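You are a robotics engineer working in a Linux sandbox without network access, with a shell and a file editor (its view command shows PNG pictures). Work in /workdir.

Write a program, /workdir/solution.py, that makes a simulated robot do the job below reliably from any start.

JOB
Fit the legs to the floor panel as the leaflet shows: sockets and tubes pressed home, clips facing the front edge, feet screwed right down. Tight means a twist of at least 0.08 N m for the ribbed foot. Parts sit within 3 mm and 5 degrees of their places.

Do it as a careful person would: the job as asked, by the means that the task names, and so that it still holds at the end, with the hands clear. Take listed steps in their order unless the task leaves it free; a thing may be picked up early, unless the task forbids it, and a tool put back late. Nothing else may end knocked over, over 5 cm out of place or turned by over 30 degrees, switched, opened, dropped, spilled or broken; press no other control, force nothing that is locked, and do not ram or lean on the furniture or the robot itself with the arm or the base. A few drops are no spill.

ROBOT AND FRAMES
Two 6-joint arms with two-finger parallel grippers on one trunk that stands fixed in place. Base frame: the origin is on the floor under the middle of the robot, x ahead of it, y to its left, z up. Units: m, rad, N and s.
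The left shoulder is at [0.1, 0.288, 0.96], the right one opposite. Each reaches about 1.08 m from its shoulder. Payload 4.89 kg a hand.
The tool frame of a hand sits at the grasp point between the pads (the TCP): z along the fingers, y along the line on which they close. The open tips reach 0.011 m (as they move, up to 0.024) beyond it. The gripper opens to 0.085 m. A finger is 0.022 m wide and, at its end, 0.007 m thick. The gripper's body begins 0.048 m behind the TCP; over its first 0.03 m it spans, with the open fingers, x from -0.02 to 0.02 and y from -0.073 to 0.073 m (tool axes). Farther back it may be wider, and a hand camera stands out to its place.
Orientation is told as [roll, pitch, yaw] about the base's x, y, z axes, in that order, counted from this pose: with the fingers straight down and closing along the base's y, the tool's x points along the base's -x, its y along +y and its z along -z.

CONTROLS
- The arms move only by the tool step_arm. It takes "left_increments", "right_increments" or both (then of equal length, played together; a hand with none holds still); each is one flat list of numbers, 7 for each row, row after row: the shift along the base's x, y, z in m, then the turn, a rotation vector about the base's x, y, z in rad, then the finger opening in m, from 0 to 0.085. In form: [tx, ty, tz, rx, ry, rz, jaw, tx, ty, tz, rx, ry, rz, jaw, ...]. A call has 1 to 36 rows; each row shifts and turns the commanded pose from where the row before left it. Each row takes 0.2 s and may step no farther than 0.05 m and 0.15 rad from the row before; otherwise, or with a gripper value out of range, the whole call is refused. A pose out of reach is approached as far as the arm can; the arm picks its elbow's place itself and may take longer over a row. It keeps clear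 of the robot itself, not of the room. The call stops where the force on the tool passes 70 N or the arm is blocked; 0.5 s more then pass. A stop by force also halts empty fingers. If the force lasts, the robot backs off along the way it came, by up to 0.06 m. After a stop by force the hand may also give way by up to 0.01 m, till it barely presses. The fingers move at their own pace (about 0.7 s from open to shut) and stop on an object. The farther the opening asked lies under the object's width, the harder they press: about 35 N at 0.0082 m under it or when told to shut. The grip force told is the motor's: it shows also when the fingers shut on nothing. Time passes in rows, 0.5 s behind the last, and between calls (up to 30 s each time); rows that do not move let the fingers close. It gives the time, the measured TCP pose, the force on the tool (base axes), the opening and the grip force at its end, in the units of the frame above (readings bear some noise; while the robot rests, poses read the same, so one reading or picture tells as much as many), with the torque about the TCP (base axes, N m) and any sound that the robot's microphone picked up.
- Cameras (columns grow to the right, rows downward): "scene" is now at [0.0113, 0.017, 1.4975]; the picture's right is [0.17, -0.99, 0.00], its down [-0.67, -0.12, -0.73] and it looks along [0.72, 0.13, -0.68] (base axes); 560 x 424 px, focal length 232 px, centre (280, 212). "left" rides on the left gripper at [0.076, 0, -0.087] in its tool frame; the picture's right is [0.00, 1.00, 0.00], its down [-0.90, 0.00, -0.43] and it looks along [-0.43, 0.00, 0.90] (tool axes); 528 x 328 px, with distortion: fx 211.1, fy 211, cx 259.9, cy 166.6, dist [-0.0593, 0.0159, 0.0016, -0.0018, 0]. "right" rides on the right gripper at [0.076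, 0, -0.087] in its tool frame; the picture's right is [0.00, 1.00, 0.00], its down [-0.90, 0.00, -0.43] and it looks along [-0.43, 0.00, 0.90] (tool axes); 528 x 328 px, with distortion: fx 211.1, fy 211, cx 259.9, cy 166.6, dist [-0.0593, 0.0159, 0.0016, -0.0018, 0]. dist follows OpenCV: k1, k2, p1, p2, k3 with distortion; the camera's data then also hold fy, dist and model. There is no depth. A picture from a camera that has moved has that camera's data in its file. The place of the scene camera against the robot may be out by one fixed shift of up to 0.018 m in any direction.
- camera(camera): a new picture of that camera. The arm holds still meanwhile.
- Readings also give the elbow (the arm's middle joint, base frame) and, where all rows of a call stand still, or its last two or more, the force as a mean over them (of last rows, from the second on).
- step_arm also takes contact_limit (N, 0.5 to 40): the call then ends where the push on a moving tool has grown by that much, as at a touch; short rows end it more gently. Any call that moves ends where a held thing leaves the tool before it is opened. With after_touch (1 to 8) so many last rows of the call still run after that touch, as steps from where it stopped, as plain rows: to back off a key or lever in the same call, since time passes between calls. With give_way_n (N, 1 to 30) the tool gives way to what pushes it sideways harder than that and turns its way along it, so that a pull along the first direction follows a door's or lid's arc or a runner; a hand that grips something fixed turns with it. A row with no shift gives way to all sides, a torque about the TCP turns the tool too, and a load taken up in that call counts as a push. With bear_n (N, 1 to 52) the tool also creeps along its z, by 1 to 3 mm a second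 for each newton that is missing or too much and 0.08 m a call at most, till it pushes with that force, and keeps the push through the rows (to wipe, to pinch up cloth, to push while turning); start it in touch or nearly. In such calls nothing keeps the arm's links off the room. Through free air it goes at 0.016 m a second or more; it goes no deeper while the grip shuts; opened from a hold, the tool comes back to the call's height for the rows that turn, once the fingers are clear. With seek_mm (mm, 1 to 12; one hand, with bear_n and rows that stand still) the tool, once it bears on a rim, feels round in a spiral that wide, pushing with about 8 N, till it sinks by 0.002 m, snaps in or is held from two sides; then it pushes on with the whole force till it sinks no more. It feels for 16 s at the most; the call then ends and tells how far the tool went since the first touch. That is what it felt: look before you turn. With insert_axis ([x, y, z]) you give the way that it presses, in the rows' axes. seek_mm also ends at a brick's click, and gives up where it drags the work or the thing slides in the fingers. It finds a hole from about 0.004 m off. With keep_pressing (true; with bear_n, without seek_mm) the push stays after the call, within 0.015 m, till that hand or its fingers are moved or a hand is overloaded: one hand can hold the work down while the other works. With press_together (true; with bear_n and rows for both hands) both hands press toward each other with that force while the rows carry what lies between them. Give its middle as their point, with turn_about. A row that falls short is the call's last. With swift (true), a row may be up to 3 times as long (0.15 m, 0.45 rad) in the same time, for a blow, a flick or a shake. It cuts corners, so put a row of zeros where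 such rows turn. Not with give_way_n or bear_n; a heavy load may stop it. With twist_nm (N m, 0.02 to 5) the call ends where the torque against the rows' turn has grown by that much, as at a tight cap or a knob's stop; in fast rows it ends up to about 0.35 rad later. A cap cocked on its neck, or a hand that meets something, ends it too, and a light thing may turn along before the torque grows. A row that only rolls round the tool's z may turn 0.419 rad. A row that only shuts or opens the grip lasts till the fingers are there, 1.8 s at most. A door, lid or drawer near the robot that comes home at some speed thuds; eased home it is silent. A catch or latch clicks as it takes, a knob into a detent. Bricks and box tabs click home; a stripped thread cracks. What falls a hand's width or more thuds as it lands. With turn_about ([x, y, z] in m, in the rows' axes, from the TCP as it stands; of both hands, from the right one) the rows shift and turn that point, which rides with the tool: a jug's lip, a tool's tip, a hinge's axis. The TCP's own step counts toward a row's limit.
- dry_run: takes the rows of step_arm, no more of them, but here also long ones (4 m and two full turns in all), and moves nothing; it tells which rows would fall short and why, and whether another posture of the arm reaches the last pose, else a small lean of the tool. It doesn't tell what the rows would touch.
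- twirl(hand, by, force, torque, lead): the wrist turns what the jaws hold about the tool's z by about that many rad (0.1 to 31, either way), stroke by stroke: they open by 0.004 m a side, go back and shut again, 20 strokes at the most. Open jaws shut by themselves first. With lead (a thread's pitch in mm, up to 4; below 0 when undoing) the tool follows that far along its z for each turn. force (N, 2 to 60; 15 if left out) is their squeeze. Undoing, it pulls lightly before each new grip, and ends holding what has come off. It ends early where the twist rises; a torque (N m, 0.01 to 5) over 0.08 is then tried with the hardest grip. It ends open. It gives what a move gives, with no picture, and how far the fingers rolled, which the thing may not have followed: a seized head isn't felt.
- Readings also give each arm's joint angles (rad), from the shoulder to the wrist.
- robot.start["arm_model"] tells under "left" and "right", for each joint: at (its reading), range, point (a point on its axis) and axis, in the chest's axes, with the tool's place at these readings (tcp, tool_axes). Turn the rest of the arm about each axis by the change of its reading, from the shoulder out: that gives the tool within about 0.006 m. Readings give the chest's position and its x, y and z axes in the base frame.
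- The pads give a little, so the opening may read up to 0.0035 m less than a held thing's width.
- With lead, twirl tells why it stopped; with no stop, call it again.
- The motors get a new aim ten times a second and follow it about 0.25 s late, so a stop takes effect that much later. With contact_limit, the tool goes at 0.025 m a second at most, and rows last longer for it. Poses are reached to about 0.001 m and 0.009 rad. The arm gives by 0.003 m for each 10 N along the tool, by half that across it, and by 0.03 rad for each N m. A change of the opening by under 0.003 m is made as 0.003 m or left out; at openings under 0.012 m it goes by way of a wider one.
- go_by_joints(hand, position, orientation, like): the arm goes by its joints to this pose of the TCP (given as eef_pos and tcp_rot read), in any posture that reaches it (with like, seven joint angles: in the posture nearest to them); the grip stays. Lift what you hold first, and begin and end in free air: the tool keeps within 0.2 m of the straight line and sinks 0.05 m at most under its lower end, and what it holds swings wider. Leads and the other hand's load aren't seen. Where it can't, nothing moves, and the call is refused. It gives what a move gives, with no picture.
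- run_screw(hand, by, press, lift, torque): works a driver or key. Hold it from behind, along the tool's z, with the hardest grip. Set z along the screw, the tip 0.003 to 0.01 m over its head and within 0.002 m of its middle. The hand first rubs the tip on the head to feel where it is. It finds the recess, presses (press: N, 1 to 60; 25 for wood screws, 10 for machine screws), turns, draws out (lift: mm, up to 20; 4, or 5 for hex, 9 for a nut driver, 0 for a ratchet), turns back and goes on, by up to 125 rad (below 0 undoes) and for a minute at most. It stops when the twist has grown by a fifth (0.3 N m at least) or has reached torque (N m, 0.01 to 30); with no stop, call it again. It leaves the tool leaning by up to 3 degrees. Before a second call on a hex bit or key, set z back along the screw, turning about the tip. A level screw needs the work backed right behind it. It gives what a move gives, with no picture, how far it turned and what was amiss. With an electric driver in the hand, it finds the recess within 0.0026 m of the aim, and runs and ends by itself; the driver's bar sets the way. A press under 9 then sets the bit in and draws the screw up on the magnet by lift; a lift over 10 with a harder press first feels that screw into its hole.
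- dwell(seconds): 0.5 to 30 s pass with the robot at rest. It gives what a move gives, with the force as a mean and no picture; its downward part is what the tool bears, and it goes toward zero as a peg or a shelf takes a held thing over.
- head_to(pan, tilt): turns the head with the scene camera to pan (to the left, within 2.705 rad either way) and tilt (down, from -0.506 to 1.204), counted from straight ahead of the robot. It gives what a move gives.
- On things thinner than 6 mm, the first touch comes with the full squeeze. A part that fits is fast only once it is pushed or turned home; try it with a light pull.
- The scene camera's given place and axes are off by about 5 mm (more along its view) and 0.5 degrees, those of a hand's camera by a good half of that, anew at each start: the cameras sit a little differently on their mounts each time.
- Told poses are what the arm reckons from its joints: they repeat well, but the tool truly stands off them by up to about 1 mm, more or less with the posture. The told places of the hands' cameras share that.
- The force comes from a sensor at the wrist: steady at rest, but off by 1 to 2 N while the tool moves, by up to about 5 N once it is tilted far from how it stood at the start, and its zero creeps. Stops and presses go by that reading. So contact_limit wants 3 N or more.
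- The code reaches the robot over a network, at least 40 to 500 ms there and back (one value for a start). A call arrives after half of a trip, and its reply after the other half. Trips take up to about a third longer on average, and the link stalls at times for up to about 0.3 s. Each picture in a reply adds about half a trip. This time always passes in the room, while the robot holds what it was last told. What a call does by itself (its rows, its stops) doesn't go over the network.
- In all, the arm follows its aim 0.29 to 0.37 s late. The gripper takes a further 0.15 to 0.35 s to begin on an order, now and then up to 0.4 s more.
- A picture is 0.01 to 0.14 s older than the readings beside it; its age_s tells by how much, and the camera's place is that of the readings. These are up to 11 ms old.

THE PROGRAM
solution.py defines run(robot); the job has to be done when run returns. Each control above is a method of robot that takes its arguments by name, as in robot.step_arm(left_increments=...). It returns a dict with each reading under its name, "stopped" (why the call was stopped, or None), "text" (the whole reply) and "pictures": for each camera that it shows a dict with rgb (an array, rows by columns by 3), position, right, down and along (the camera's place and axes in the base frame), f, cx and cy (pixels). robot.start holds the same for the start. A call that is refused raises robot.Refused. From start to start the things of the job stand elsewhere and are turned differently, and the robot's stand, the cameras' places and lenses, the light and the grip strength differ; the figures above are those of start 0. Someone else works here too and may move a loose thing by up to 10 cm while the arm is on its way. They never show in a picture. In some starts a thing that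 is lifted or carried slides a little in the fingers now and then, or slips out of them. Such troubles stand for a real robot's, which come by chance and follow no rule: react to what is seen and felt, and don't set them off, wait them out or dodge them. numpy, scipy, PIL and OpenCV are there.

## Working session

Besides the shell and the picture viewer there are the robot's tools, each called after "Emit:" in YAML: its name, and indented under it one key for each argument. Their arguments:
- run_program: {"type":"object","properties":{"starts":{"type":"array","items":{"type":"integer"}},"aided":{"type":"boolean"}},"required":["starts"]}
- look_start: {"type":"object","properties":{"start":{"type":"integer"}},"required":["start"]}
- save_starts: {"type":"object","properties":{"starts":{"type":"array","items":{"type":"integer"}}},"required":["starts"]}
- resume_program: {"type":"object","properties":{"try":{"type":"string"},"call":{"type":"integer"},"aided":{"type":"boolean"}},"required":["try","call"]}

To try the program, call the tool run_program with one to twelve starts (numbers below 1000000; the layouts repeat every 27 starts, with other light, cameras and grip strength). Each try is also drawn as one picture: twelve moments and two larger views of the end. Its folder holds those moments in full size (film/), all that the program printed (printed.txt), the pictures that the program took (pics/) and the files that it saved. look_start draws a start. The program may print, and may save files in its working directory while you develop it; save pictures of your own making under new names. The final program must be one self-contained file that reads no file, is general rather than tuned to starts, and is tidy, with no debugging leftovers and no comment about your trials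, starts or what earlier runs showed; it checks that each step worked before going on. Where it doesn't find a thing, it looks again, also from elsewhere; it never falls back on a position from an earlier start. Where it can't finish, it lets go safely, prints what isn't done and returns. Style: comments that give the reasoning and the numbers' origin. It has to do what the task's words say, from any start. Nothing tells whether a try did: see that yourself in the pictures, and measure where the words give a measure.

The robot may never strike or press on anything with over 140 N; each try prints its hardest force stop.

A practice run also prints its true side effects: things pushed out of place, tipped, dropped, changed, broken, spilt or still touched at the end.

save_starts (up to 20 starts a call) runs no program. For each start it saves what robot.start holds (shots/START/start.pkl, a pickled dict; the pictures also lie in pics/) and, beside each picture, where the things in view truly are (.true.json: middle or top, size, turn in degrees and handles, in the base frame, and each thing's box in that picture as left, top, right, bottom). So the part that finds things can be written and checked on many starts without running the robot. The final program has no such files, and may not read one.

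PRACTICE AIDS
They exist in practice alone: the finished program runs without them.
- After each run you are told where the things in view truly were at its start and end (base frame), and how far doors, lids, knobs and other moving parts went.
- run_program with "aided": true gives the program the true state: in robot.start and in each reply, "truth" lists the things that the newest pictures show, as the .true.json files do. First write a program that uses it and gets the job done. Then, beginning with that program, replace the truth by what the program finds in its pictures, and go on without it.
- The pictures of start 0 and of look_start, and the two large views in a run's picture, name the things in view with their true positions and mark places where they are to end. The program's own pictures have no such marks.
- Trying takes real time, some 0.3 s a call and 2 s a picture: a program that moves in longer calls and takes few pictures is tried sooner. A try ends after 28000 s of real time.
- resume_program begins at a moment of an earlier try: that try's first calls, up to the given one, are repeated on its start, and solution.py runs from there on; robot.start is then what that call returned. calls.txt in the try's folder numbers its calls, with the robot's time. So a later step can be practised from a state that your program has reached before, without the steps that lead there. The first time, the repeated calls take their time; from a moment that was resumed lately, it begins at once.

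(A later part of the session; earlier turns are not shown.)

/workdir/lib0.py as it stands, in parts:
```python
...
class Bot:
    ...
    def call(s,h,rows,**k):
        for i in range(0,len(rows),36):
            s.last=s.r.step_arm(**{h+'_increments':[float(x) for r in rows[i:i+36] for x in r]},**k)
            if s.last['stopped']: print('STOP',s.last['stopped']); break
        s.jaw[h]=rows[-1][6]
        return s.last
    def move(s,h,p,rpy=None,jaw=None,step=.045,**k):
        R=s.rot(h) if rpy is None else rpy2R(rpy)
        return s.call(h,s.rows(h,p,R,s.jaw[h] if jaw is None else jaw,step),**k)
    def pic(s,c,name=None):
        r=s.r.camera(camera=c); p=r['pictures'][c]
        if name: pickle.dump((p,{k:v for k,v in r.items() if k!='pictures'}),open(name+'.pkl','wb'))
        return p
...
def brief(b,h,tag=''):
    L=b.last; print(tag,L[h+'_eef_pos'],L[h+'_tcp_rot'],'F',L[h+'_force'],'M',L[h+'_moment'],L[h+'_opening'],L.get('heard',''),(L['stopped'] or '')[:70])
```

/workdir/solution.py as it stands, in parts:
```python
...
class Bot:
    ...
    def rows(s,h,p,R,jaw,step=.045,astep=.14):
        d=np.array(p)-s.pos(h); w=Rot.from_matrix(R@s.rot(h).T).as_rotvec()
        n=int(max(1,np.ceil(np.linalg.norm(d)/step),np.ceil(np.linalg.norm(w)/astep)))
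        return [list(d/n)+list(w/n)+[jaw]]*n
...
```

Emit:
resume_program:
  try: "012_start1"
  call: 165
  aided: true

```text
start 1: the program ran to its end; ended at 307 s after 68 calls; force stops 0; side effects: legs tube1 is still touched; picture: runs/013_start1/film.png
truly, at the start (base frame, m): plinth clip middle [0.913, 0.548, 0.766], turned -90.0 degrees; plinth clip middle [0.913, -0.208, 0.766], turned -90.0 degrees; leg socket middle [0.727, 0.432, 0.771], turned -90.0 degrees; leg tube middle [0.915, 0.41, 0.804], turned -90.0 degrees; ribbed foot middle [0.82, 0.432, 0.778], turned -90.0 degrees; leg socket middle [0.727, 0.527, 0.771], turned -90.0 degrees; leg tube middle [0.915, 0.475, 0.804], turned -90.0 degrees; ribbed foot middle [0.82, 0.527, 0.778], turned -90.0 degrees; leg socket middle [0.727, -0.092, 0.771], turned -90.0 degrees; leg tube middle [0.915, -0.07, 0.804], turned -90.0 degrees; ribbed foot middle [0.82, -0.092, 0.778], turned -90.0 degrees; leg socket middle [0.727, -0.187, 0.771], turned -90.0 degrees; leg tube middle [0.915, -0.135, 0.804], turned -90.0 degrees; ribbed foot middle [0.82, -0.187, 0.778], turned -90.0 degrees
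truly, at the end (base frame, m): plinth clip middle [0.745, 0.306, 0.81], turned -97.0 degrees; leg socket middle [0.751, 0.305, 0.778], turned -90.0 degrees; leg tube middle [0.751, 0.305, 0.827], turned -90.0 degrees; ribbed foot middle [0.82, 0.432, 0.778], turned -90.0 degrees; leg socket middle [0.891, 0.305, 0.778], turned -90.0 degrees; leg tube middle [0.891, 0.305, 0.846], turned -89.0 degrees; ribbed foot middle [0.82, 0.527, 0.778], turned -90.0 degrees; leg socket middle [0.727, -0.092, 0.771], turned -90.0 degrees; leg socket middle [0.727, -0.187, 0.771], turned -90.0 degrees; leg tube middle [0.915, -0.135, 0.804], turned -90.0 degrees; ribbed foot middle [0.82, -0.187, 0.778], turned -90.0 degrees; unit floor panel middle [0.821, 0.17, 0.761], turned -90.0 degrees; leg kit board middle [0.815, 0.17, 0.758], turned -90.0 degrees; leg leaflet middle [1.101, 0.131, 0.873], turned -87.0 degrees
04, 0.0, 0.0] F [-0.1, -1.2, 3.8] M [-0.4, 0.19, -0.03] 0.032  
[0, 0.0005, 0] [0.891, 0.3059, 0.8866] [-0.002, 0.0, 0.0] F [0.0, -1.1, 3.7] M [-0.39, 0.2, -0.02] 0.032  
[0, 0.0005, 0] [0.891, 0.3059, 0.8866] [-0.002, 0.0, 0.0] F [-0.3, -1.1, 3.5] M [-0.38, 0.15, -0.04] 0.032  
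[0, 0.0005, 0] [0.8909, 0.3062, 0.8863] [-0.005, 0.0, -0.002] F [-0.1, -2.1, 3.8] M [-0.5, 0.17, -0.03] 0.032  
   T leg tube [0.751, 0.305, 0.827] -90.0 0 [0.774, 0.879]
   T leg tube [0.891, 0.306, 0.828] -89.0 0 [0.775, 0.88]
[0, -0.0005, 0] [0.8904, 0.306, 0.8863] [-0.003, -0.003, 0.0] F [0.9, -1.2, 3.5] M [-0.43, 0.04, -0.01] 0.032  
[0, -0.0005, 0] [0.8904, 0.306, 0.8863] [-0.003, -0.003, 0.0] F [0.7, -1.4, 3.4] M [-0.39, 0.04, -0.02] 0.032  
[0, -0.0005, 0] [0.891, 0.3056, 0.8864] [0.0, 0.0, 0.0] F [-0.4, -0.7, 3.9] M [-0.24, 0.18, -0.02] 0.032  
[0, -0.0005, 0] [0.8911, 0.3056, 0.8864] [0.0, 0.0, 0.0] F [-0.5, -0.4, 3.6] M [-0.28, 0.13, -0.03] 0.032  
[0, -0.0005, 0] [0.8908, 0.3053, 0.8864] [0.004, -0.002, 0.0] F [0.6, 0.5, 3.6] M [-0.23, 0.12, -0.02] 0.032  
[0, -0.0005, 0] [0.8908, 0.3053, 0.8864] [0.004, -0.002, 0.0] F [0.6, 0.6, 3.4] M [-0.27, 0.12, -0.03] 0.032  
   T leg tube [0.751, 0.305, 0.827] -90.0 0 [0.774, 0.879]
   T leg tube [0.891, 0.305, 0.828] -89.0 0 [0.775, 0.88]
[0, 0, 0.002] [0.8907, 0.3052, 0.8865] [0.004, -0.002, 0.0] F [0.3, 0.8, 0.7] M [-0.22, 0.07, -0.03] 0.032  
[0, 0, 0.002] [0.8907, 0.3053, 0.8889] [0.005, -0.004, 0.0] F [0.8, 0.6, -1.0] M [-0.14, 0.07, -0.04] 0.032  
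[0, 0, 0.002] [0.8907, 0.3052, 0.8913] [0.005, -0.004, 0.0] F [0.9, 0.7, -1.0] M [-0.11, 0.11, -0.04] 0.032  
[0, 0, 0.002] [0.8908, 0.305, 0.893] [0.005, -0.004, 0.0] F [0.5, 0.5, -0.7] M [-0.1, 0.05, -0.03] 0.032  
[0, 0, 0.002] [0.8908, 0.305, 0.8948] [0.005, -0.004, 0.0] F [0.5, 0.6, -0.6] M [-0.12, 0.04, -0.03] 0.032  
[0, 0, 0.002] [0.8906, 0.3051, 0.8967] [0.005, -0.004, 0.0] F [0.6, 0.7, -0.8] M [-0.12, 0.06, -0.02] 0.032  
[0, 0, 0.002] [0.8908, 0.305, 0.8986] [0.005, -0.004, 0.0] F [0.7, 0.6, -0.5] M [-0.13, 0.07, -0.03] 0.032  
[0, 0, 0.002] [0.8907, 0.3051, 0.9009] [0.005, -0.004, 0.0] F [0.3, 0.6, -0.6] M [-0.12, -0.01, -0.03] 0.032  
[0, 0, 0.002] [0.8907, 0.3051, 0.9029] [0.005, -0.004, 0.0] F [0.3, 0.8, -0.6] M [-0.16, 0.02, -0.04] 0.032  
[0, 0, 0.002] [0.8909, 0.3051, 0.9048] [0.005, -0.004, 0.0] F [0.5, 0.8, -0.7] M [-0.13, 0.04, -0.03] 0.032  
   T leg tube [0.751, 0.305, 0.827] -90.0 0 [0.774, 0.879]
   T leg tube [0.891, 0.305, 0.846] -89.0 0 [0.794, 0.899]
```

```bash
cd /workdir; head -50 runs/013_start1/printed.txt | grep -v panel|cut -c1-130
```

```text
STOP stopped in row 1 (left hand): the force on the tool changed by as much as was asked; the commanded pose now lies on the row's
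touch [0.8912, 0.3055, 0.9045] [-0.001, -0.003, 0.0] F [0.3, 0.8, 1.7] M [-0.16, 0.03, -0.03] 0.0224  stopped in row 1 (left hand)
press [0.8912, 0.3055, 0.9044] [-0.001, -0.005, 0.0] F [0.2, 0.9, 3.4] M [-0.17, 0.05, -0.03] 0.0224  
press [0.8914, 0.3054, 0.9043] [-0.001, -0.005, 0.0] F [0.5, 0.7, 7.0] M [-0.12, 0.14, -0.02] 0.0224  
press [0.8917, 0.3054, 0.9042] [0.0, -0.007, 0.0] F [0.1, 0.8, 10.6] M [-0.15, 0.13, -0.03] 0.0224  
press [0.8923, 0.3053, 0.9042] [0.0, -0.007, 0.0] F [-0.2, 0.6, 13.8] M [-0.09, 0.14, -0.03] 0.0224  
press [0.8915, 0.3052, 0.903] [0.0, -0.007, 0.0] F [-1.0, 0.7, 15.6] M [-0.04, 0.15, -0.03] 0.0224 snap 
press [0.8916, 0.3052, 0.903] [0.0, -0.007, 0.0] F [-1.9, 1.0, 19.1] M [-0.08, 0.23, -0.03] 0.0228  
press [0.8916, 0.3052, 0.9029] [0.0, -0.009, 0.0] F [-2.8, 0.8, 22.5] M [-0.05, 0.21, -0.03] 0.0228  
grip [0.8909, 0.3047, 0.8854] [-0.002, 0.0, 0.0] F [0.1, 1.1, 0.3] M [-0.21, 0.02, -0.02] 0.032  
[0.0005, 0, 0] [0.8918, 0.3049, 0.8852] [-0.002, 0.0, 0.0] F [0.2, 0.9, 0.2] M [-0.18, 0.07, -0.03] 0.032 pop 
[0.0005, 0, 0] [0.8918, 0.305, 0.8852] [-0.002, 0.0, 0.0] F [0.2, 0.8, 0.1] M [-0.16, 0.07, -0.03] 0.032  
[0.0005, 0, 0] [0.8923, 0.3051, 0.8853] [-0.002, 0.003, 0.0] F [-1.1, 0.8, 0.5] M [-0.25, 0.2, -0.03] 0.032  
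[0.0005, 0, 0] [0.8925, 0.3051, 0.8853] [-0.002, 0.003, 0.0] F [-0.9, 0.7, 0.2] M [-0.23, 0.21, -0.03] 0.032  
[0.0005, 0, 0] [0.893, 0.3051, 0.8854] [-0.002, 0.003, 0.0] F [-1.5, 0.5, 0.3] M [-0.22, 0.16, -0.02] 0.032  
[0.0005, 0, 0] [0.8935, 0.3052, 0.8855] [-0.003, 0.003, 0.0] F [-1.4, 0.4, 0.3] M [-0.22, 0.15, -0.04] 0.032  
[0.0005, 0, 0] [0.8938, 0.3053, 0.8856] [-0.003, 0.003, 0.0] F [-1.8, 0.3, 2.3] M [-0.24, 0.18, -0.03] 0.032  
[0.0005, 0, 0] [0.8946, 0.3052, 0.8865] [-0.002, 0.001, 0.0] F [-1.0, 0.6, 3.8] M [-0.24, 0.19, -0.05] 0.032  
   T leg tube [0.751, 0.305, 0.827] -90.0 0 [0.774, 0.879]
   T leg tube [0.893, 0.305, 0.828] -89.0 2 [0.775, 0.881]
[-0.0005, 0, 0] [0.8946, 0.3052, 0.8865] [-0.002, 0.001, 0.0] F [-0.7, 0.3, 3.6] M [-0.21, 0.2, -0.05] 0.032  
[-0.0005, 0, 0] [0.8941, 0.3051, 0.8868] [-0.001, -0.004, 0.0] F [0.4, 1.2, 2.3] M [-0.25, 0.01, -0.03] 0.032  
[-0.0005, 0, 0] [0.8941, 0.3051, 0.8868] [-0.001, -0.004, 0.0] F [0.4, 1.0, 2.9] M [-0.2, 0.02, -0.03] 0.032  
[-0.0005, 0, 0] [0.8938, 0.3052, 0.8866] [0.0, -0.005, 0.0] F [0.4, 1.2, 3.3] M [-0.21, -0.02, -0.03] 0.032  
[-0.0005, 0, 0] [0.8937, 0.3052, 0.8866] [0.0, -0.004, 0.0] F [0.6, 0.9, 3.5] M [-0.16, 0.02, -0.03] 0.032  
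[-0.0005, 0, 0] [0.8927, 0.305, 0.8866] [0.0, -0.005, 0.0] F [0.5, 1.2, 3.7] M [-0.16, -0.06, -0.03] 0.032  
[-0.0005, 0, 0] [0.8927, 0.305, 0.8866] [0.0, -0.005, 0.0] F [0.5, 1.5, 4.0] M [-0.24, -0.05, -0.03] 0.032  
[-0.0005, 0, 0] [0.8916, 0.3049, 0.8863] [0.0, -0.005, 0.0] F [1.2, 0.7, 2.3] M [-0.11, -0.07, -0.03] 0.032  
[-0.0005, 0, 0] [0.8915, 0.3048, 0.8863] [0.0, -0.005, 0.0] F [1.3, 0.7, 2.8] M [-0.12, -0.03, -0.04] 0.032  
[-0.0005, 0, 0] [0.8912, 0.3048, 0.8863] [0.0, -0.005, 0.0] F [1.4, 1.2, 2.2] M [-0.21, -0.04, -0.04] 0.032  
[-0.0005, 0, 0] [0.8896, 0.3046, 0.8864] [0.0, -0.005, 0.0] F [1.6, 1.2, 2.2] M [-0.11, -0.12, -0.04] 0.032  
[-0.0005, 0, 0] [0.8895, 0.3046, 0.8864] [0.0, -0.004, 0.0] F [1.9, 1.2, 2.5] M [-0.09, -0.07, -0.04] 0.032  
[-0.0005, 0, 0] [0.889, 0.3052, 0.8866] [-0.003, -0.005, 0.0] F [2.2, 0.4, 2.7] M [-0.23, -0.06, -0.03] 0.032  
[-0.0005, 0, 0] [0.8885, 0.305, 0.8867] [-0.001, -0.005, 0.0] F [2.4, 0.7, 2.0] M [-0.17, -0.04, -0.03] 0.032  
   T leg tube [0.751, 0.305, 0.827] -90.0 0 [0.774, 0.879]
   T leg tube [0.889, 0.305, 0.828] -89.0 1 [0.775, 0.881]
[0.0005, 0, 0] [0.8885, 0.305, 0.8865] [-0.001, -0.004, 0.0] F [1.8, 0.8, 2.6] M [-0.18, -0.09, -0.03] 0.032  
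[0.0005, 0, 0] [0.8891, 0.3049, 0.8863] [-0.002, 0.002, 0.0] F [0.9, 0.4, 3.6] M [-0.12, 0.21, -0.04] 0.032  
[0.0005, 0, 0] [0.8891, 0.305, 0.8863] [-0.002, 0.002, 0.0] F [0.5, 0.7, 3.5] M [-0.17, 0.14, -0.03] 0.032  
[0.0005, 0, 0] [0.8896, 0.3052, 0.8863] [-0.002, 0.004, 0.0] F [-0.1, 1.0, 3.9] M [-0.21, 0.16, -0.03] 0.032  
[0.0005, 0, 0] [0.8897, 0.3052, 0.8863] [-0.002, 0.002, 0.0] F [0.4, 0.7, 3.5] M [-0.14, 0.17, -0.04] 0.032  
[0.0005, 0, 0] [0.8906, 0.3051, 0.8864] [-0.002, 0.004, 0.0] F [0.1, 1.0, 4.0] M [-0.21, 0.2, -0.06] 0.032  
   T leg tube [0.751, 0.305, 0.827] -90.0 0 [0.774, 0.879]
   T leg tube [0.891, 0.305, 0.828] -89.0 1 [0.775, 0.88]
[0, 0.0005, 0] [0.8907, 0.3051, 0.8864] [-0.002, 0.004, 0.0] F [0.4, 0.6, 3.6] M [-0.17, 0.21, -0.04] 0.032  
[0, 0.0005, 0] [0.8907, 0.3051, 0.8864] [-0.002, 0.004, 0.0] F [0.2, 0.8, 3.9] M [-0.18, 0.18, -0.03] 0.032  
[0, 0.0005, 0] [0.891, 0.3058, 0.8866] [-0.004, 0.0, 0.0] F [-0.1, -1.2, 3.8] M [-0.4, 0.19, -0.03] 0.032  
[0, 0.0005, 0] [0.891, 0.3059, 0.8866] [-0.002, 0.0, 0.0] F [0.0, -1.1, 3.7] M [-0.39, 0.2, -0.02] 0.032  
[0, 0.0005, 0] [0.891, 0.3059, 0.8866] [-0.002, 0.0, 0.0] F [-0.3, -1.1, 3.5] M [-0.38, 0.15, -0.04] 0.032  
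[0, 0.0005, 0] [0.8909, 0.3062, 0.8863] [-0.005, 0.0, -0.002] F [-0.1, -2.1, 3.8] M [-0.5, 0.17, -0.03] 0.032  
```

```bash
cd /workdir; cat > body.py <<'E'
def run(robot):
    b=Bot(robot); h='left'; b.jaw[h]=0.06; Z=[0]*7
    def ct():
        r=robot.camera(camera='scene'); print(r['clock'],[(t['centre'],t['yaw'],t['tilt']) for t in r['truth'] if 'clip' in t['name'] and t['centre'][2]>.8 or 'panel' in t['name']])
    for i in range(5):
        robot.dwell(seconds=20); ct()
    H=[0.891,0.305]
    b.move(h,H+[.93],[0,0,0],jaw=.022); S=[0]*6+[.022]; ct()
    b.move(h,H+[.89],[0,0,0],contact_limit=4); brief(b,h,'touch'); ct()
    b.call(h,[S]*5,bear_n=25); brief(b,h,'press'); ct()
    b.move(h,H+[.95],[0,0,0]); ct()
    for i in range(5):
        robot.dwell(seconds=20); ct()
E
cat lib0.py body.py > solution.py
```

```text
(no output)
```

Emit:
resume_program:
  try: "012_start1"
  call: 165
  aided: true

```text
start 1: the program crashed; ended at 238 s after 2 calls; force stops 0; side effects: none; picture: runs/014_start1/film.png
truly, at the start (base frame, m): plinth clip middle [0.913, 0.548, 0.766], turned -90.0 degrees; plinth clip middle [0.913, -0.208, 0.766], turned -90.0 degrees; leg socket middle [0.727, 0.432, 0.771], turned -90.0 degrees; leg tube middle [0.915, 0.41, 0.804], turned -90.0 degrees; ribbed foot middle [0.82, 0.432, 0.778], turned -90.0 degrees; leg socket middle [0.727, 0.527, 0.771], turned -90.0 degrees; leg tube middle [0.915, 0.475, 0.804], turned -90.0 degrees; ribbed foot middle [0.82, 0.527, 0.778], turned -90.0 degrees; leg socket middle [0.727, -0.092, 0.771], turned -90.0 degrees; leg tube middle [0.915, -0.07, 0.804], turned -90.0 degrees; ribbed foot middle [0.82, -0.092, 0.778], turned -90.0 degrees; leg socket middle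 [0.727, -0.187, 0.771], turned -90.0 degrees; leg tube middle [0.915, -0.135, 0.804], turned -90.0 degrees; ribbed foot middle [0.82, -0.187, 0.778], turned -90.0 degrees
truly, at the end (base frame, m): plinth clip middle [0.745, 0.306, 0.81], turned -97.0 degrees; leg socket middle [0.751, 0.305, 0.778], turned -90.0 degrees; leg tube middle [0.751, 0.305, 0.827], turned -90.0 degrees; ribbed foot middle [0.82, 0.432, 0.778], turned -90.0 degrees; leg socket middle [0.891, 0.305, 0.778], turned -90.0 degrees; leg tube middle [0.891, 0.305, 0.828], turned -89.0 degrees; ribbed foot middle [0.82, 0.527, 0.778], turned -90.0 degrees; leg socket middle [0.727, -0.092, 0.771], turned -90.0 degrees; leg tube middle [0.915, -0.07, 0.804], turned -90.0 degrees; leg socket middle [0.727, -0.187, 0.771], turned -90.0 degrees; leg tube middle [0.915, -0.135, 0.804], turned -90.0 degrees; ribbed foot middle [0.82, -0.187, 0.778], turned -90.0 degrees; unit floor panel middle [0.821, 0.17, 0.761], turned -90.0 degrees; leg kit board middle [0.815, 0.17, 0.758], turned -90.0 degrees; leg leaflet middle [1.101, 0.131, 0.873], turned -87.0 degrees
Traceback (most recent call last):
  File "solution.py", line 49, in run
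    robot.dwell(seconds=20); ct()
                             ~~^^
  File "solution.py", line 47, in ct
    r=robot.camera(camera='scene'); print(r['clock'],[(t['centre'],t['yaw'],t['tilt']) for t in r['truth'] if 'clip' in t['name'] and t['centre'][2]>.8 or 'panel' in t['name']])
                                          ~^^^^^^^^^
KeyError: 'clock'
```

```bash
cd /workdir; sed -n '155,165p' runs/012_start1/calls.txt | tr '\n' ';'; cat > body.py <<'E'
def run(robot):
    b=Bot(robot); h='left'; b.jaw[h]=0.0; Z=[0]*7
    def ct(tag=''):
        r=robot.camera(camera='right'); print(tag,b.last['clock'],[(t['centre'],t['yaw'],t['tilt'],t['foot_top_z']) for t in r['truth'] if 'clip' in t['name'] and t['centre'][2]>.8 ])
    b.last=robot.dwell(seconds=.5); ct()
    b.call(h,[[0]*6+[0.06]]); ct('open')
    for s in (1,2,3,5,5,10,20,30):
        b.last=robot.dwell(seconds=s); ct()
    b.move(h,[.751,.305,.96]); ct()
    for s in (10,30):
        b.last=robot.dwell(seconds=s); ct()
    b.pic('left','l0'); b.pic('right','r0'); print(robot.camera(camera='left').keys())
E
cat lib0.py body.py > solution.py
```

```text
155 209.9 s step_arm;156 211.3 s step_arm;157 212.7 s step_arm;158 212.8 s camera;159 213.0 s camera;160 213.2 s camera;161 215.2 s step_arm;162 216.7 s step_arm;163 216.8 s camera;164 216.9 s camera;165 217.1 s camera;
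```

Emit:
resume_program:
  try: "012_start1"
  call: 157
  aided: true

```text
start 1: the program ran to its end; ended at 342 s after 29 calls; force stops 0; side effects: none; picture: runs/015_start1/film.png
truly, at the start (base frame, m): plinth clip middle [0.913, 0.548, 0.766], turned -90.0 degrees; plinth clip middle [0.913, -0.208, 0.766], turned -90.0 degrees; leg socket middle [0.727, 0.432, 0.771], turned -90.0 degrees; leg tube middle [0.915, 0.41, 0.804], turned -90.0 degrees; ribbed foot middle [0.82, 0.432, 0.778], turned -90.0 degrees; leg socket middle [0.727, 0.527, 0.771], turned -90.0 degrees; leg tube middle [0.915, 0.475, 0.804], turned -90.0 degrees; ribbed foot middle [0.82, 0.527, 0.778], turned -90.0 degrees; leg socket middle [0.727, -0.092, 0.771], turned -90.0 degrees; leg tube middle [0.915, -0.07, 0.804], turned -90.0 degrees; ribbed foot middle [0.82, -0.092, 0.778], turned -90.0 degrees; leg socket middle [0.727, -0.187, 0.771], turned -90.0 degrees; leg tube middle [0.915, -0.135, 0.804], turned -90.0 degrees; ribbed foot middle [0.82, -0.187, 0.778], turned -90.0 degrees
truly, at the end (base frame, m): plinth clip middle [0.745, 0.305, 0.81], turned -90.0 degrees; leg socket middle [0.751, 0.305, 0.778], turned -90.0 degrees; leg tube middle [0.751, 0.305, 0.827], turned -90.0 degrees; ribbed foot middle [0.82, 0.432, 0.778], turned -90.0 degrees; leg socket middle [0.891, 0.305, 0.778], turned -90.0 degrees; leg tube middle [0.891, 0.305, 0.828], turned -89.0 degrees; ribbed foot middle [0.82, 0.527, 0.778], turned -90.0 degrees; leg socket middle [0.727, -0.092, 0.771], turned -90.0 degrees; leg tube middle [0.915, -0.07, 0.804], turned -90.0 degrees; leg socket middle [0.727, -0.187, 0.771], turned -90.0 degrees; leg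 tube middle [0.915, -0.135, 0.804], turned -90.0 degrees; ribbed foot middle [0.82, -0.187, 0.778], turned -90.0 degrees; unit floor panel middle [0.821, 0.17, 0.761], turned -90.0 degrees; leg kit board middle [0.815, 0.17, 0.758], turned -90.0 degrees; leg leaflet middle [1.101, 0.131, 0.873], turned -87.0 degrees
 213.8 [([0.744, 0.305, 0.818], -90.0, 1, [0.803, 0.832])]
open 216.0 [([0.745, 0.305, 0.81], -90.0, 0, [0.796, 0.824])]
 217.8 [([0.745, 0.305, 0.81], -90.0, 0, [0.796, 0.824])]
 220.5 [([0.745, 0.305, 0.81], -90.0, 0, [0.796, 0.824])]
 224.3 [([0.745, 0.305, 0.81], -90.0, 0, [0.796, 0.824])]
 230.0 [([0.745, 0.305, 0.81], -90.0, 0, [0.796, 0.824])]
 235.8 [([0.745, 0.305, 0.81], -90.0, 0, [0.796, 0.824])]
 246.5 [([0.745, 0.305, 0.81], -90.0, 0, [0.796, 0.824])]
 267.3 [([0.745, 0.305, 0.81], -90.0, 0, [0.796, 0.824])]
 298.1 [([0.745, 0.305, 0.81], -90.0, 0, [0.796, 0.824])]
 299.7 [([0.745, 0.305, 0.81], -90.0, 0, [0.796, 0.824])]
 310.4 [([0.745, 0.305, 0.81], -90.0, 0, [0.796, 0.824])]
 341.2 [([0.745, 0.305, 0.81], -90.0, 0, [0.796, 0.824])]
dict_keys(['stopped', 'text', 'taken', 'truth', 'pictures'])
```

```bash
cd /workdir; cat > body.py <<'E'
def run(robot):
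    print([(t['centre'],t['yaw']) for t in robot.start['truth'] if 'clip' in t['name']])
    for i in range(4):
        r=robot.camera(camera='right'); print(r['taken'],[(t['centre'],t['yaw']) for t in r['truth'] if 'clip' in t['name']]); robot.dwell(seconds=4)
E
cat lib0.py body.py > solution.py
```

```text
(no output)
```

Emit:
resume_program:
  try: "012_start1"
  call: 165
  aided: true

```text
start 1: the program ran to its end; ended at 236 s after 8 calls; force stops 0; side effects: none; picture: runs/016_start1/film.png
truly, at the start (base frame, m): plinth clip middle [0.913, 0.548, 0.766], turned -90.0 degrees; plinth clip middle [0.913, -0.208, 0.766], turned -90.0 degrees; leg socket middle [0.727, 0.432, 0.771], turned -90.0 degrees; leg tube middle [0.915, 0.41, 0.804], turned -90.0 degrees; ribbed foot middle [0.82, 0.432, 0.778], turned -90.0 degrees; leg socket middle [0.727, 0.527, 0.771], turned -90.0 degrees; leg tube middle [0.915, 0.475, 0.804], turned -90.0 degrees; ribbed foot middle [0.82, 0.527, 0.778], turned -90.0 degrees; leg socket middle [0.727, -0.092, 0.771], turned -90.0 degrees; leg tube middle [0.915, -0.07, 0.804], turned -90.0 degrees; ribbed foot middle [0.82, -0.092, 0.778], turned -90.0 degrees; leg socket middle [0.727, -0.187, 0.771], turned -90.0 degrees; leg tube middle [0.915, -0.135, 0.804], turned -90.0 degrees; ribbed foot middle [0.82, -0.187, 0.778], turned -90.0 degrees
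truly, at the end (base frame, m): plinth clip middle [0.745, 0.306, 0.81], turned -97.0 degrees; leg socket middle [0.751, 0.305, 0.778], turned -90.0 degrees; leg tube middle [0.751, 0.305, 0.827], turned -90.0 degrees; ribbed foot middle [0.82, 0.432, 0.778], turned -90.0 degrees; leg socket middle [0.891, 0.305, 0.778], turned -90.0 degrees; leg tube middle [0.891, 0.305, 0.828], turned -89.0 degrees; ribbed foot middle [0.82, 0.527, 0.778], turned -90.0 degrees; leg socket middle [0.727, -0.092, 0.771], turned -90.0 degrees; leg tube middle [0.915, -0.07, 0.804], turned -90.0 degrees; leg socket middle [0.727, -0.187, 0.771], turned -90.0 degrees; leg tube middle [0.915, -0.135, 0.804], turned -90.0 degrees; ribbed foot middle [0.82, -0.187, 0.778], turned -90.0 degrees; unit floor panel middle [0.821, 0.17, 0.761], turned -90.0 degrees; leg kit board middle [0.815, 0.17, 0.758], turned -90.0 degrees; leg leaflet middle [1.101, 0.131, 0.873], turned -87.0 degrees
[([0.745, 0.306, 0.81], -97.0)]
 [([0.745, 0.306, 0.81], -97.0)]
 [([0.745, 0.306, 0.81], -97.0)]
 [([0.745, 0.306, 0.81], -97.0)]
 [([0.745, 0.306, 0.81], -97.0)]
```

```bash
cd /workdir; df -h . | tail -1; cat > aided1.py <<'E'
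import numpy as np, cv2, pickle, time
from scipy.spatial.transform import Rotation as Rot
R0=np.diag([-1.,1,-1])
def rpy2R(r): return Rot.from_euler('xyz',r).as_matrix()@R0
class Arm:
    n=0; T=[]
    def __init__(s,robot,h):
        s.r=robot; s.h=h; s.L=robot.start; s.jaw=.085; s.heard=[]
    @property
    def pos(s): return np.array(s.L[s.h+'_eef_pos'])
    @property
    def rot(s): return rpy2R(s.L[s.h+'_tcp_rot'])
    @property
    def F(s): return np.array(s.L[s.h+'_force'])
    @property
    def M(s): return np.array(s.L[s.h+'_moment'])
    @property
    def op(s): return s.L[s.h+'_opening']
    def note(s,r):
        s.L=r
        if r.get('heard'): s.heard.append(r['heard']); print('      heard',r['heard'],r['clock'])
        if r['stopped'] and 'as much as was asked' not in r['stopped']: print('      STOP',r['stopped'][:150])
    def call(s,rows,**k):
        for i in range(0,len(rows),36):
            s.note(s.r.step_arm(**{s.h+'_increments':[float(x) for r in rows[i:i+36] for x in r]},**k))
            if s.L['stopped']: break
        s.jaw=rows[-1][6]; return s.L['stopped']
    def move(s,p,yaw=None,jaw=None,step=.04,**k):
        d=np.array(p)-s.pos; jaw=s.jaw if jaw is None else jaw
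        w=np.zeros(3)
        if yaw is not None:
            r=s.L[s.h+'_tcp_rot']; w=Rot.from_matrix(rpy2R([0,0,r[2]])@s.rot.T).as_rotvec()+[0,0,yaw-r[2]]
        n=int(max(1,np.ceil(np.linalg.norm(d)/step),np.ceil(np.linalg.norm(w)/.145)))
        return s.call([list(d/n)+list(w/n)+[jaw]]*n,**k)
    def grip(s,j): s.call([[0]*6+[j]])
    def still(s,n,**k): return s.call([[0]*6+[s.jaw]]*n,**k)
    def pic(s,tag,cam=None):
        cam=cam or s.h
        r=s.r.camera(camera=cam); p=r['pictures'][cam]; Arm.n+=1
        pickle.dump((p,dict(truth=r['truth'],hand=s.h,L={k:v for k,v in s.L.items() if k not in('pictures','truth')})),open('p%03d_%s.pkl'%(Arm.n,tag),'wb'))
        Arm.T=r['truth']; return r['truth']
    def log(s,tag): print('  ',tag,s.L['clock'],s.pos,s.L[s.h+'_tcp_rot'],'F',s.F,'o',s.op,s.L[s.h+'_grasp_force'])
def near(T,name,p):
    c=[t for t in T if name in t['name']]
    return min(c,key=lambda t:np.linalg.norm(np.array(t['centre'][:len(p)])-p)) if c else None
def origin(t):
    c=np.array(t['centre'],float)
    if 'clip' in t['name']:
        a=np.radians(t['yaw']+90); c[:2]+=.007*np.array([np.cos(a),np.sin(a)])
    return c
SPEC={'socket':(.7935,.062,.0409,.90),'tube':(.85,.052,.032,.96),'clip':(.7855,.062,.0416,.96),'foot':(.806,.074,.054,.975)}
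def fetch(a,kind,guess,to):
    zg,jaw,w,zc=SPEC[kind]
    a.move([*a.pos[:2],max(a.pos[2],.94)]); a.move([*guess,.94],0,jaw)
    t=near(a.pic(kind+'_far'),kind,guess); c=origin(t)
    if np.linalg.norm(c[:2]-guess)>.004 or t['tilt']>3: print('  ODD',t)
    if t['tilt']>10: return False
    yaw=(np.radians(t['yaw']+90)+np.pi)%(2*np.pi)-np.pi if kind=='clip' else 0
    yaw0=yaw
    if abs(yaw)>2.6: yaw-=np.sign(yaw)*np.pi
    a.move([*c[:2],.94],yaw); a.move([*c[:2],zg+.04],yaw)
    t=near(a.pic(kind+'_near'),kind,c[:2]); c2=origin(t)
    if np.linalg.norm(c2-c)>.002: print('  MOVED',c,t); return fetch(a,kind,c2[:2],to)
    a.move([*c[:2],zg],yaw,contact_limit=6); a.grip(0); a.log('grip')
    t=near(a.pic(kind+'_grip'),kind,c[:2]); r0=origin(t)-a.pos
    if abs(a.op-w)>.003: print('  MISSED',t); a.grip(jaw); return False
    a.move([*c[:2],zc]); a.move([*to,zc],yaw-yaw0)
    T=a.pic(kind+'_held'); t=near(T,kind,a.pos+r0); r1=origin(t)-a.pos
    if abs(a.op-w)>.003:
        print('  LOST',a.op,[(t['centre'],t['yaw'],t['tilt']) for t in a.pic('lost','scene') if kind in t['name']]); a.grip(jaw); return False
    if np.linalg.norm(r1-r0)>.0015 or t['tilt']>1: print('  SLID',r0,r1,t['tilt'],t['yaw'])
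    a.off=r1; return True
def run(robot):
    A={h:Arm(robot,h) for h in('left','right')}
    T=robot.start['truth']; y0=max(t['centre'][1] for t in T if 'socket' in t['name'])-.357
    park={'left':[.62,y0+.36,1.03],'right':[.62,y0-.40,1.03]}
    for h in A: A[h].move(park[h],0)
    A['left'].pic('scene','scene')
    def use(h):
        o=A['left' if h=='right' else 'right']
        if np.linalg.norm(o.pos-park[o.h])>.02: o.move([*o.pos[:2],max(1.0,o.pos[2])]); o.move(park[o.h],0)
        return A[h]
    S=(('left',1),('right',-1))
    for h,sg in S:
        a=use(h); a.move([.82,y0+sg*.31,1.0],0); a.pic('survey')
        for yaw in(0,2.1,-2.1): a.move([.82,y0,.99],yaw); a.pic('calhi')
        for yaw in(-2.1,0,2.1): a.move([.75,y0+sg*.135,max(.82,a.pos[2]-.2)],yaw); a.pic('callo')
        a.move([.75,y0+sg*.135,.9],0)
    def hole(x,sg):
        p=near(Arm.T,'panel',[.8,y0]); return np.array([x,y0+sg*.135])+(np.array(p['centre'][:2])-[.82,y0] if p else 0)
    done=set()
    for kind in SPEC:
        for h,sg in (S[::-1] if kind in('socket','clip') else S):
            a=use(h)
            for k,x in enumerate((.89,.75)):
                if kind=='clip' and k==0: continue
                if kind!='socket' and (('socket' if kind=='tube' else 'tube'),h,k) not in done: continue
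                g={'socket':(.727,(.262,.357)[k]),'tube':(.915,(.24,.305)[k]),'clip':(.92,.378),'foot':(.82,(.262,.357)[k])}[kind]
                print(kind,h,k)
                if not fetch(a,kind,np.array([g[0],y0+sg*g[1]]),[x,y0+sg*.135]): continue
                H=hole(x,sg); P=H-a.off[:2]; a.heard=[]
                home={'socket':.7775,'tube':.8265,'clip':.81,'foot':.897}[kind]-a.off[2]
                yaw=round(a.L[h+'_tcp_rot'][2]/np.pi)*np.pi; yaw=np.clip(yaw,-3.1,3.1) if abs(yaw)<1 else a.L[h+'_tcp_rot'][2]
                a.move([*P,home+{'socket':.017,'tube':.028,'clip':.089,'foot':.012}[kind]],yaw); a.move([*P,a.pos[2]],yaw)
                a.move([*P,max(home-.006,.8385 if kind=='clip' else 0)],contact_limit=4); a.log('touch %.4f'%home)
                if kind=='socket':
                    a.still(5,bear_n=28); a.log('press'); a.grip(.06)
                elif kind=='tube':
                    a.grip(.05); a.move([*H,.912],0); a.grip(.022); a.move([*H,.89],contact_limit=4); a.log('touch'); a.still(5,bear_n=24); a.log('press')
                elif kind=='clip': a.grip(.06)
                else:
                    if h=='left':
                        for i in range(6):
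                            a.note(robot.twirl(hand=h,by=28 if i==0 else 6,force=10 if k else 20,torque=.25,lead=4)); a.jaw=.066
                            print('   twirl',a.L['stopped'],a.L['fingers rolled'],a.L['strokes']); a.log('tw')
                            if a.L['stopped']: break
                        a.grip(.07)
                    else:
                        for i in range(7):
                            a.grip(.066); dy=2.6-a.L[h+'_tcp_rot'][2]; n=int(abs(dy)/.4)+1
                            a.call([[0,0,0,0,0,dy/n,.066]]*n); a.move([*H,a.pos[2]+(.002 if i else 0)],2.6); a.grip(0)
                            a.call([[0,0,-.005,0,0,0,0]])
                            st=a.call([[0,0,-.004*.2/2/np.pi,0,0,-.2,0]]*26,twist_nm=.25); a.log('stroke %s'%a.M)
                            if st: break
                        a.grip(.07)
                a.move([*H,.94 if kind!='foot' else .97]); a.move(a.pos,0,.07)
                T=a.pic(kind+'_done'); print('   ->',[(t['name'],t['centre'],t['yaw'],t['tilt']) for t in T if np.linalg.norm(np.array(t['centre'][:2])-H)<.02])
                done.add((kind,h,k))
    for h,sg in S:
        a=use(h); a.move([*a.pos[:2],.98]); a.move([.68,y0+sg*.135,.98],0); a.move([.68,y0+sg*.135,.88],0); a.pic('final'); a.move([.68,y0+sg*.135,1.0])
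    print('done',len(done))
E
cp aided1.py solution.py
```

```text
/dev/vda        252G  1.6G   80G   2% /
```

Emit:
run_program:
  starts: [2]
  aided: true

```text
start 2: the program ran to its end; ended at 599 s after 349 calls; force stops 0; side effects: none; picture: runs/017_start2/film.png
truly, at the start (base frame, m): plinth clip middle [0.896, 0.57, 0.766], turned -46.0 degrees; plinth clip middle [0.914, -0.194, 0.766], turned 84.0 degrees; leg socket middle [0.727, 0.432, 0.771], turned -90.0 degrees; leg tube middle [0.915, 0.41, 0.804], turned -90.0 degrees; ribbed foot middle [0.82, 0.432, 0.778], turned -90.0 degrees; leg socket middle [0.727, 0.527, 0.771], turned -90.0 degrees; leg tube middle [0.915, 0.475, 0.804], turned -90.0 degrees; ribbed foot middle [0.82, 0.527, 0.778], turned -90.0 degrees; leg socket middle [0.727, -0.092, 0.771], turned -90.0 degrees; leg tube middle [0.915, -0.07, 0.804], turned -90.0 degrees; ribbed foot middle [0.82, -0.092, 0.778], turned -90.0 degrees; leg socket middle [0.727, -0.187, 0.771], turned -90.0 degrees; leg tube middle [0.915, -0.135, 0.804], turned -90.0 degrees; ribbed foot middle [0.82, -0.187, 0.778], turned -90.0 degrees; unit floor panel middle [0.82, 0.17, 0.761], turned -90.0 degrees; leg kit board middle [0.815, 0.17, 0.758], turned -90.0 degrees
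truly, at the end (base frame, m): plinth clip middle [0.743, 0.305, 0.81], turned -92.0 degrees; plinth clip middle [0.708, -0.041, 0.773], turned -147.0 degrees; leg socket middle [0.89, 0.305, 0.778], turned -90.0 degrees; leg tube middle [0.89, 0.305, 0.827], turned 160.0 degrees; ribbed foot middle [0.89, 0.305, 0.895], turned -60.0 degrees; leg socket middle [0.75, 0.305, 0.778], turned -90.0 degrees; leg tube middle [0.75, 0.305, 0.827], turned 172.0 degrees; ribbed foot middle [0.75, 0.305, 0.887], turned -2.0 degrees; leg socket middle [0.873, -0.039, 0.778], turned 53.0 degrees; leg tube middle [0.915, -0.07, 0.804], turned -90.0 degrees; ribbed foot middle [0.82, -0.092, 0.778], turned -90.0 degrees; leg socket middle [0.75, 0.035, 0.778], turned -90.0 degrees; leg tube middle [0.75, 0.035, 0.827], turned -149.0 degrees; ribbed foot middle [0.75, 0.035, 0.881], turned -142.0 degrees; unit floor panel middle [0.82, 0.17, 0.761], turned -90.0 degrees; leg kit board middle [0.815, 0.17, 0.758], turned -90.0 degrees
truly, parts that move: laser bracket slides from 0 (shut) to 160 (open) mm: -0 at the start, -0 to -0 on the way, -0 at the end; laser pole crank turns from 0 (shut) to 2880 (open) degrees: -0 at the start, -0 to -0 on the way, -0 at the end
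90.0, 0)]
foot left 0
   grip 338.9 [0.8202 0.4314 0.8065] [0.0, -0.002, 0.0] F [-0.6  0.4  0.5] o 0.0541 31.8
      heard pop 346.5
   touch 0.9251 346.5 [0.8903 0.3048 0.9259] [-0.003, 0.0, 0.002] F [-0.4  0.8  1.2] o 0.0541 31.3
      STOP it has come off its thread and is still held
   twirl it has come off its thread and is still held 5.76 3
   tw 364.6 [0.89   0.3048 0.9239] [-0.002, -0.002, -2.616] F [-1.   0.1  2.4] o 0.0541 30.8
      heard snap 366.3
   -> [('leg socket', [0.89, 0.305, 0.778], -90.0, 0), ('leg tube', [0.89, 0.304, 0.827], 160.0, 0), ('ribbed foot', [0.89, 0.304, 0.895], -60.0, 0)]
foot left 1
   grip 384.8 [0.8198 0.5271 0.806 ] [0.0, 0.004, -0.001] F [-0.6  0.4  0.4] o 0.0541 31.4
      heard pop 392.8
   touch 0.9252 392.8 [0.7496 0.3042 0.9253] [0.006, 0.002, -0.002] F [-0.5 -0.1  1.6] o 0.0541 32.1
      STOP it has come off its thread and is still held
   twirl it has come off its thread and is still held 17.314 7
   tw 455.2 [0.7498 0.3046 0.917 ] [0.019, 0.0, -1.616] F [-0.8  0.8  0.6] o 0.0541 31.8
      heard snap 456.8
   -> [('plinth clip', [0.743, 0.305, 0.81], -92.0, 0), ('leg socket', [0.75, 0.305, 0.778], -90.0, 0), ('leg tube', [0.749, 0.305, 0.827], 172.0, 0), ('ribbed foot', [0.749, 0.305, 0.887], -2.0, 0)]
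foot right 1
   grip 475.1 [ 0.8201 -0.187   0.8055] [-0.002, 0.003, -0.002] F [ 0.9 -0.1 -0.7] o 0.0541 32.3
   touch 0.9248 483.0 [0.7495 0.0349 0.9245] [-0.003, 0.002, -0.002] F [ 0.6 -0.2  0. ] o 0.0541 31.5
   stroke [-0.09  0.25  0.02] 497.1 [0.7502 0.035  0.9215] [-0.002, 0.0, -2.601] F [-0.3 -0.4  7.9] o 0.0531 31.8
   stroke [-0.11  0.33  0.  ] 512.8 [0.7503 0.0352 0.9162] [-0.005, -0.002, -2.602] F [-0.5 -1.1  7.4] o 0.0538 32.0
   stroke [-0.07  0.26 -0.01] 528.5 [0.7501 0.0347 0.9104] [-0.002, 0.004, -2.604] F [ 0.1 -0.7  9.6] o 0.0538 31.5
   stroke [0.03 0.15 0.02] 544.4 [0.7503 0.0352 0.905 ] [-0.002, 0.004, -2.594] F [-0.9 -1.8  8.9] o 0.0531 31.6
      heard pop 560.0
   stroke [-0.12  0.12  0.04] 560.0 [0.7499 0.0343 0.9001] [0.005, 0.004, -2.593] F [ 1.9 -0.1  8.6] o 0.0528 31.9
      heard snap 561.8
      STOP stopped in row 3 (right hand): the torque grew by the amount asked; the commanded pose is now the measured one
   stroke [ 0.03  0.11 -0.15] 570.6 [0.7501 0.035  0.8959] [0.002, 0.002, 2.381] F [ 1.1  0.3 -0.4] o 0.0528 30.2
   -> [('leg socket', [0.75, 0.035, 0.778], -90.0, 0), ('leg tube', [0.75, 0.035, 0.827], -149.0, 0), ('ribbed foot', [0.75, 0.035, 0.881], -142.0, 0)]
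done 12
```

```bash
cd /workdir; cat runs/017_start2/printed.txt | cut -c1-260
```

```text
socket right 0
   grip 70.5 [ 0.7269 -0.0917  0.7943] [0.002, 0.002, 0.002] F [0.1 0.4 0.4] o 0.0406 31.9
   touch 0.7997 78.0 [0.8658 0.0168 0.8684] [0.004, -0.014, 0.0] F [ 0.6  0.6 -0.3] o 0.0406 32.5
   press 79.8 [0.8656 0.0178 0.8386] [0.004, -0.014, 0.0] F [ 0.1  0.8 -0.1] o 0.0406 31.5
   -> []
socket right 1
   grip 94.4 [ 0.7271 -0.1867  0.7933] [0.0, 0.003, -0.007] F [ 0.9  0.4 -0.1] o 0.0406 32.4
  SLID [-1.00e-04 -3.00e-04 -2.13e-02] [ 5.00e-04 -1.00e-04 -2.27e-02] 0 -89.0
   touch 0.8002 102.5 [0.7494 0.0348 0.8007] [0.0, 0.002, 0.002] F [ 0.8 -0.5  1.5] o 0.0406 31.8
      heard snap 104.3
   press 104.3 [0.7503 0.0348 0.7966] [0.0, -0.007, 0.0] F [-1.1 -2.  22.2] o 0.0406 32.2
   -> [('leg socket', [0.75, 0.035, 0.778], -89.0, 0)]
socket left 0
   grip 124.5 [0.7272 0.4316 0.7935] [0.004, -0.007, 0.004] F [-0.3  0.3  0.4] o 0.0406 31.7
   touch 0.7991 132.7 [0.8907 0.3047 0.801 ] [0.002, -0.002, -0.002] F [-1.  -0.1  2.5] o 0.0406 31.4
      heard snap 134.5
   press 134.5 [0.8912 0.3049 0.7967] [0.002, -0.005, -0.002] F [-6.2  0.7 22.4] o 0.0406 32.0
   -> [('leg socket', [0.89, 0.305, 0.778], -90.0, 0)]
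socket left 1
   grip 150.7 [0.7271 0.5269 0.7935] [0.0, 0.002, 0.0] F [-0.4  0.6  0.8] o 0.0406 31.3
   touch 0.7995 158.8 [0.75   0.3052 0.801 ] [0.002, -0.002, 0.0] F [0.1 0.2 1.7] o 0.0406 32.0
      heard snap 160.6
   press 160.6 [0.7504 0.305  0.7968] [0.002, -0.008, 0.0] F [-3.4  0.8 22.4] o 0.0406 31.7
   -> [('leg socket', [0.75, 0.305, 0.778], -90.0, 0)]
tube left 0
   grip 176.3 [0.9153 0.41   0.85  ] [0.0, 0.003, 0.0] F [-0.5  0.3  0.8] o 0.032 32.0
   touch 0.8722 184.0 [0.8896 0.3051 0.8732] [-0.002, -0.005, 0.0] F [-0.1  0.3  1.6] o 0.032 31.6
   touch 189.5 [0.89   0.3051 0.9045] [0.005, 0.004, 0.0] F [0.  0.3 1.7] o 0.0221 0.4
      heard snap 191.3
   press 191.3 [0.8907 0.3049 0.903 ] [0.005, -0.002, 0.0] F [-5.3  0.9 23.6] o 0.0227 2.7
   -> [('leg socket', [0.89, 0.305, 0.778], -90.0, 0), ('leg tube', [0.89, 0.305, 0.827], -90.0, 0)]
tube left 1
   grip 203.8 [0.9151 0.4746 0.8498] [-0.002, -0.005, 0.0] F [-0.3  0.   0.4] o 0.032 31.7
   touch 0.8715 212.0 [0.7508 0.3051 0.8732] [-0.002, 0.0, 0.0] F [-0.4  0.3  2. ] o 0.032 31.9
   touch 217.5 [0.7506 0.305  0.9045] [-0.002, 0.0, 0.0] F [-0.3  0.   1.6] o 0.0221 0.0
      heard snap 219.3
   press 219.3 [0.751  0.305  0.9029] [-0.004, -0.007, 0.0] F [-2.4 -0.3 24.1] o 0.0224 1.9
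   -> [('leg socket', [0.75, 0.305, 0.778], -90.0, 0), ('leg tube', [0.75, 0.305, 0.827], -90.0, 0)]
tube right 0
   grip 237.1 [ 0.9067 -0.0736  0.8841] [0.007, -0.019, 0.002] F [0.5 1.1 8.2] o 0.0 21.9
  MISSED {'name': 'leg tube', 'centre': [0.915, -0.079, 0.806], 'size': [0.032, 0.032, 0.105], 'yaw': -90.0, 'tilt': 10, 'foot_top_z': [0.752, 0.861]}
tube right 1
   grip 249.2 [ 0.9158 -0.1349  0.8502] [0.003, 0.003, 0.002] F [1.2 0.4 0.5] o 0.032 31.8
   touch 0.8722 257.6 [0.7516 0.0353 0.8736] [0.0, -0.002, -0.005] F [0.4 0.2 1.4] o 0.032 32.1
   touch 263.1 [0.7501 0.035  0.9044] [0.0, -0.001, 0.003] F [0.7 0.1 1.1] o 0.0221 0.1
      heard snap 264.9
   press 264.9 [0.7501 0.0351 0.9028] [0.0, -0.005, 0.004] F [-2.9 -1.8 23.5] o 0.0224 1.6
   -> [('leg socket', [0.75, 0.035, 0.778], -89.0, 0), ('leg tube', [0.75, 0.035, 0.827], -90.0, 0)]
clip right 1
  ODD {'name': 'plinth clip', 'centre': [0.914, -0.194, 0.766], 'size': [0.044, 0.056, 0.028], 'yaw': 84.0, 'tilt': 0, 'foot_top_z': [0.752, 0.78]}
   grip 279.1 [ 0.9068 -0.1938  0.7858] [0.003, 0.002, -0.106] F [ 1.1  0.2 -1. ] o 0.0416 31.6
   touch 0.8298 290.4 [0.7547 0.0266 0.9127] [-0.007, 0.005, -2.655] F [1.  0.2 1.2] o 0.0416 31.8
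   -> [('leg socket', [0.75, 0.035, 0.778], -89.0, 0), ('leg tube', [0.75, 0.035, 0.827], -90.0, 0)]
clip left 1
  ODD {'name': 'plinth clip', 'centre': [0.896, 0.57, 0.766], 'size': [0.044, 0.056, 0.028], 'yaw': -46.0, 'tilt': 0, 'foot_top_z': [0.752, 0.78]}
   grip 313.2 [0.9018 0.5749 0.7859] [0.0, 0.002, 0.771] F [-0.3  0.7  2.8] o 0.0416 31.3
   touch 0.8296 324.1 [0.751  0.3041 0.839 ] [-0.001, 0.002, 0.002] F [-0.5  1.8  1.4] o 0.0416 32.0
   -> [('plinth clip', [0.744, 0.305, 0.81], -91.0, 0), ('leg socket', [0.75, 0.305, 0.778], -90.0, 0), ('leg tube', [0.75, 0.305, 0.827], -90.0, 0)]
foot left 0
   grip 338.9 [0.8202 0.4314 0.8065] [0.0, -0.002, 0.0] F [-0.6  0.4  0.5] o 0.0541 31.8
      heard pop 346.5
   touch 0.9251 346.5 [0.8903 0.3048 0.9259] [-0.003, 0.0, 0.002] F [-0.4  0.8  1.2] o 0.0541 31.3
      STOP it has come off its thread and is still held
   twirl it has come off its thread and is still held 5.76 3
   tw 364.6 [0.89   0.3048 0.9239] [-0.002, -0.002, -2.616] F [-1.   0.1  2.4] o 0.0541 30.8
      heard snap 366.3
   -> [('leg socket', [0.89, 0.305, 0.778], -90.0, 0), ('leg tube', [0.89, 0.304, 0.827], 160.0, 0), ('ribbed foot', [0.89, 0.304, 0.895], -60.0, 0)]
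foot left 1
   grip 384.8 [0.8198 0.5271 0.806 ] [0.0, 0.004, -0.001] F [-0.6  0.4  0.4] o 0.0541 31.4
      heard pop 392.8
   touch 0.9252 392.8 [0.7496 0.3042 0.9253] [0.006, 0.002, -0.002] F [-0.5 -0.1  1.6] o 0.0541 32.1
      STOP it has come off its thread and is still held
   twirl it has come off its thread and is still held 17.314 7
   tw 455.2 [0.7498 0.3046 0.917 ] [0.019, 0.0, -1.616] F [-0.8  0.8  0.6] o 0.0541 31.8
      heard snap 456.8
   -> [('plinth clip', [0.743, 0.305, 0.81], -92.0, 0), ('leg socket', [0.75, 0.305, 0.778], -90.0, 0), ('leg tube', [0.749, 0.305, 0.827], 172.0, 0), ('ribbed foot', [0.749, 0.305, 0.887], -2.0, 0)]
foot right 1
   grip 475.1 [ 0.8201 -0.187   0.8055] [-0.002, 0.003, -0.002] F [ 0.9 -0.1 -0.7] o 0.0541 32.3
   touch 0.9248 483.0 [0.7495 0.0349 0.9245] [-0.003, 0.002, -0.002] F [ 0.6 -0.2  0. ] o 0.0541 31.5
   stroke [-0.09  0.25  0.02] 497.1 [0.7502 0.035  0.9215] [-0.002, 0.0, -2.601] F [-0.3 -0.4  7.9] o 0.0531 31.8
   stroke [-0.11  0.33  0.  ] 512.8 [0.7503 0.0352 0.9162] [-0.005, -0.002, -2.602] F [-0.5 -1.1  7.4] o 0.0538 32.0
   stroke [-0.07  0.26 -0.01] 528.5 [0.7501 0.0347 0.9104] [-0.002, 0.004, -2.604] F [ 0.1 -0.7  9.6] o 0.0538 31.5
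   stroke [0.03 0.15 0.02] 544.4 [0.7503 0.0352 0.905 ] [-0.002, 0.004, -2.594] F [-0.9 -1.8  8.9] o 0.0531 31.6
      heard pop 560.0
   stroke [-0.12  0.12  0.04] 560.0 [0.7499 0.0343 0.9001] [0.005, 0.004, -2.593] F [ 1.9 -0.1  8.6] o 0.0528 31.9
      heard snap 561.8
      STOP stopped in row 3 (right hand): the torque grew by the amount asked; the commanded pose is now the measured one
   stroke [ 0.03  0.11 -0.15] 570.6 [0.7501 0.035  0.8959] [0.002, 0.002, 2.381] F [ 1.1  0.3 -0.4] o 0.0528 30.2
   -> [('leg socket', [0.75, 0.035, 0.778], -90.0, 0), ('leg tube', [0.75, 0.035, 0.827], -149.0, 0), ('ribbed foot', [0.75, 0.035, 0.881], -142.0, 0)]
done 12
```

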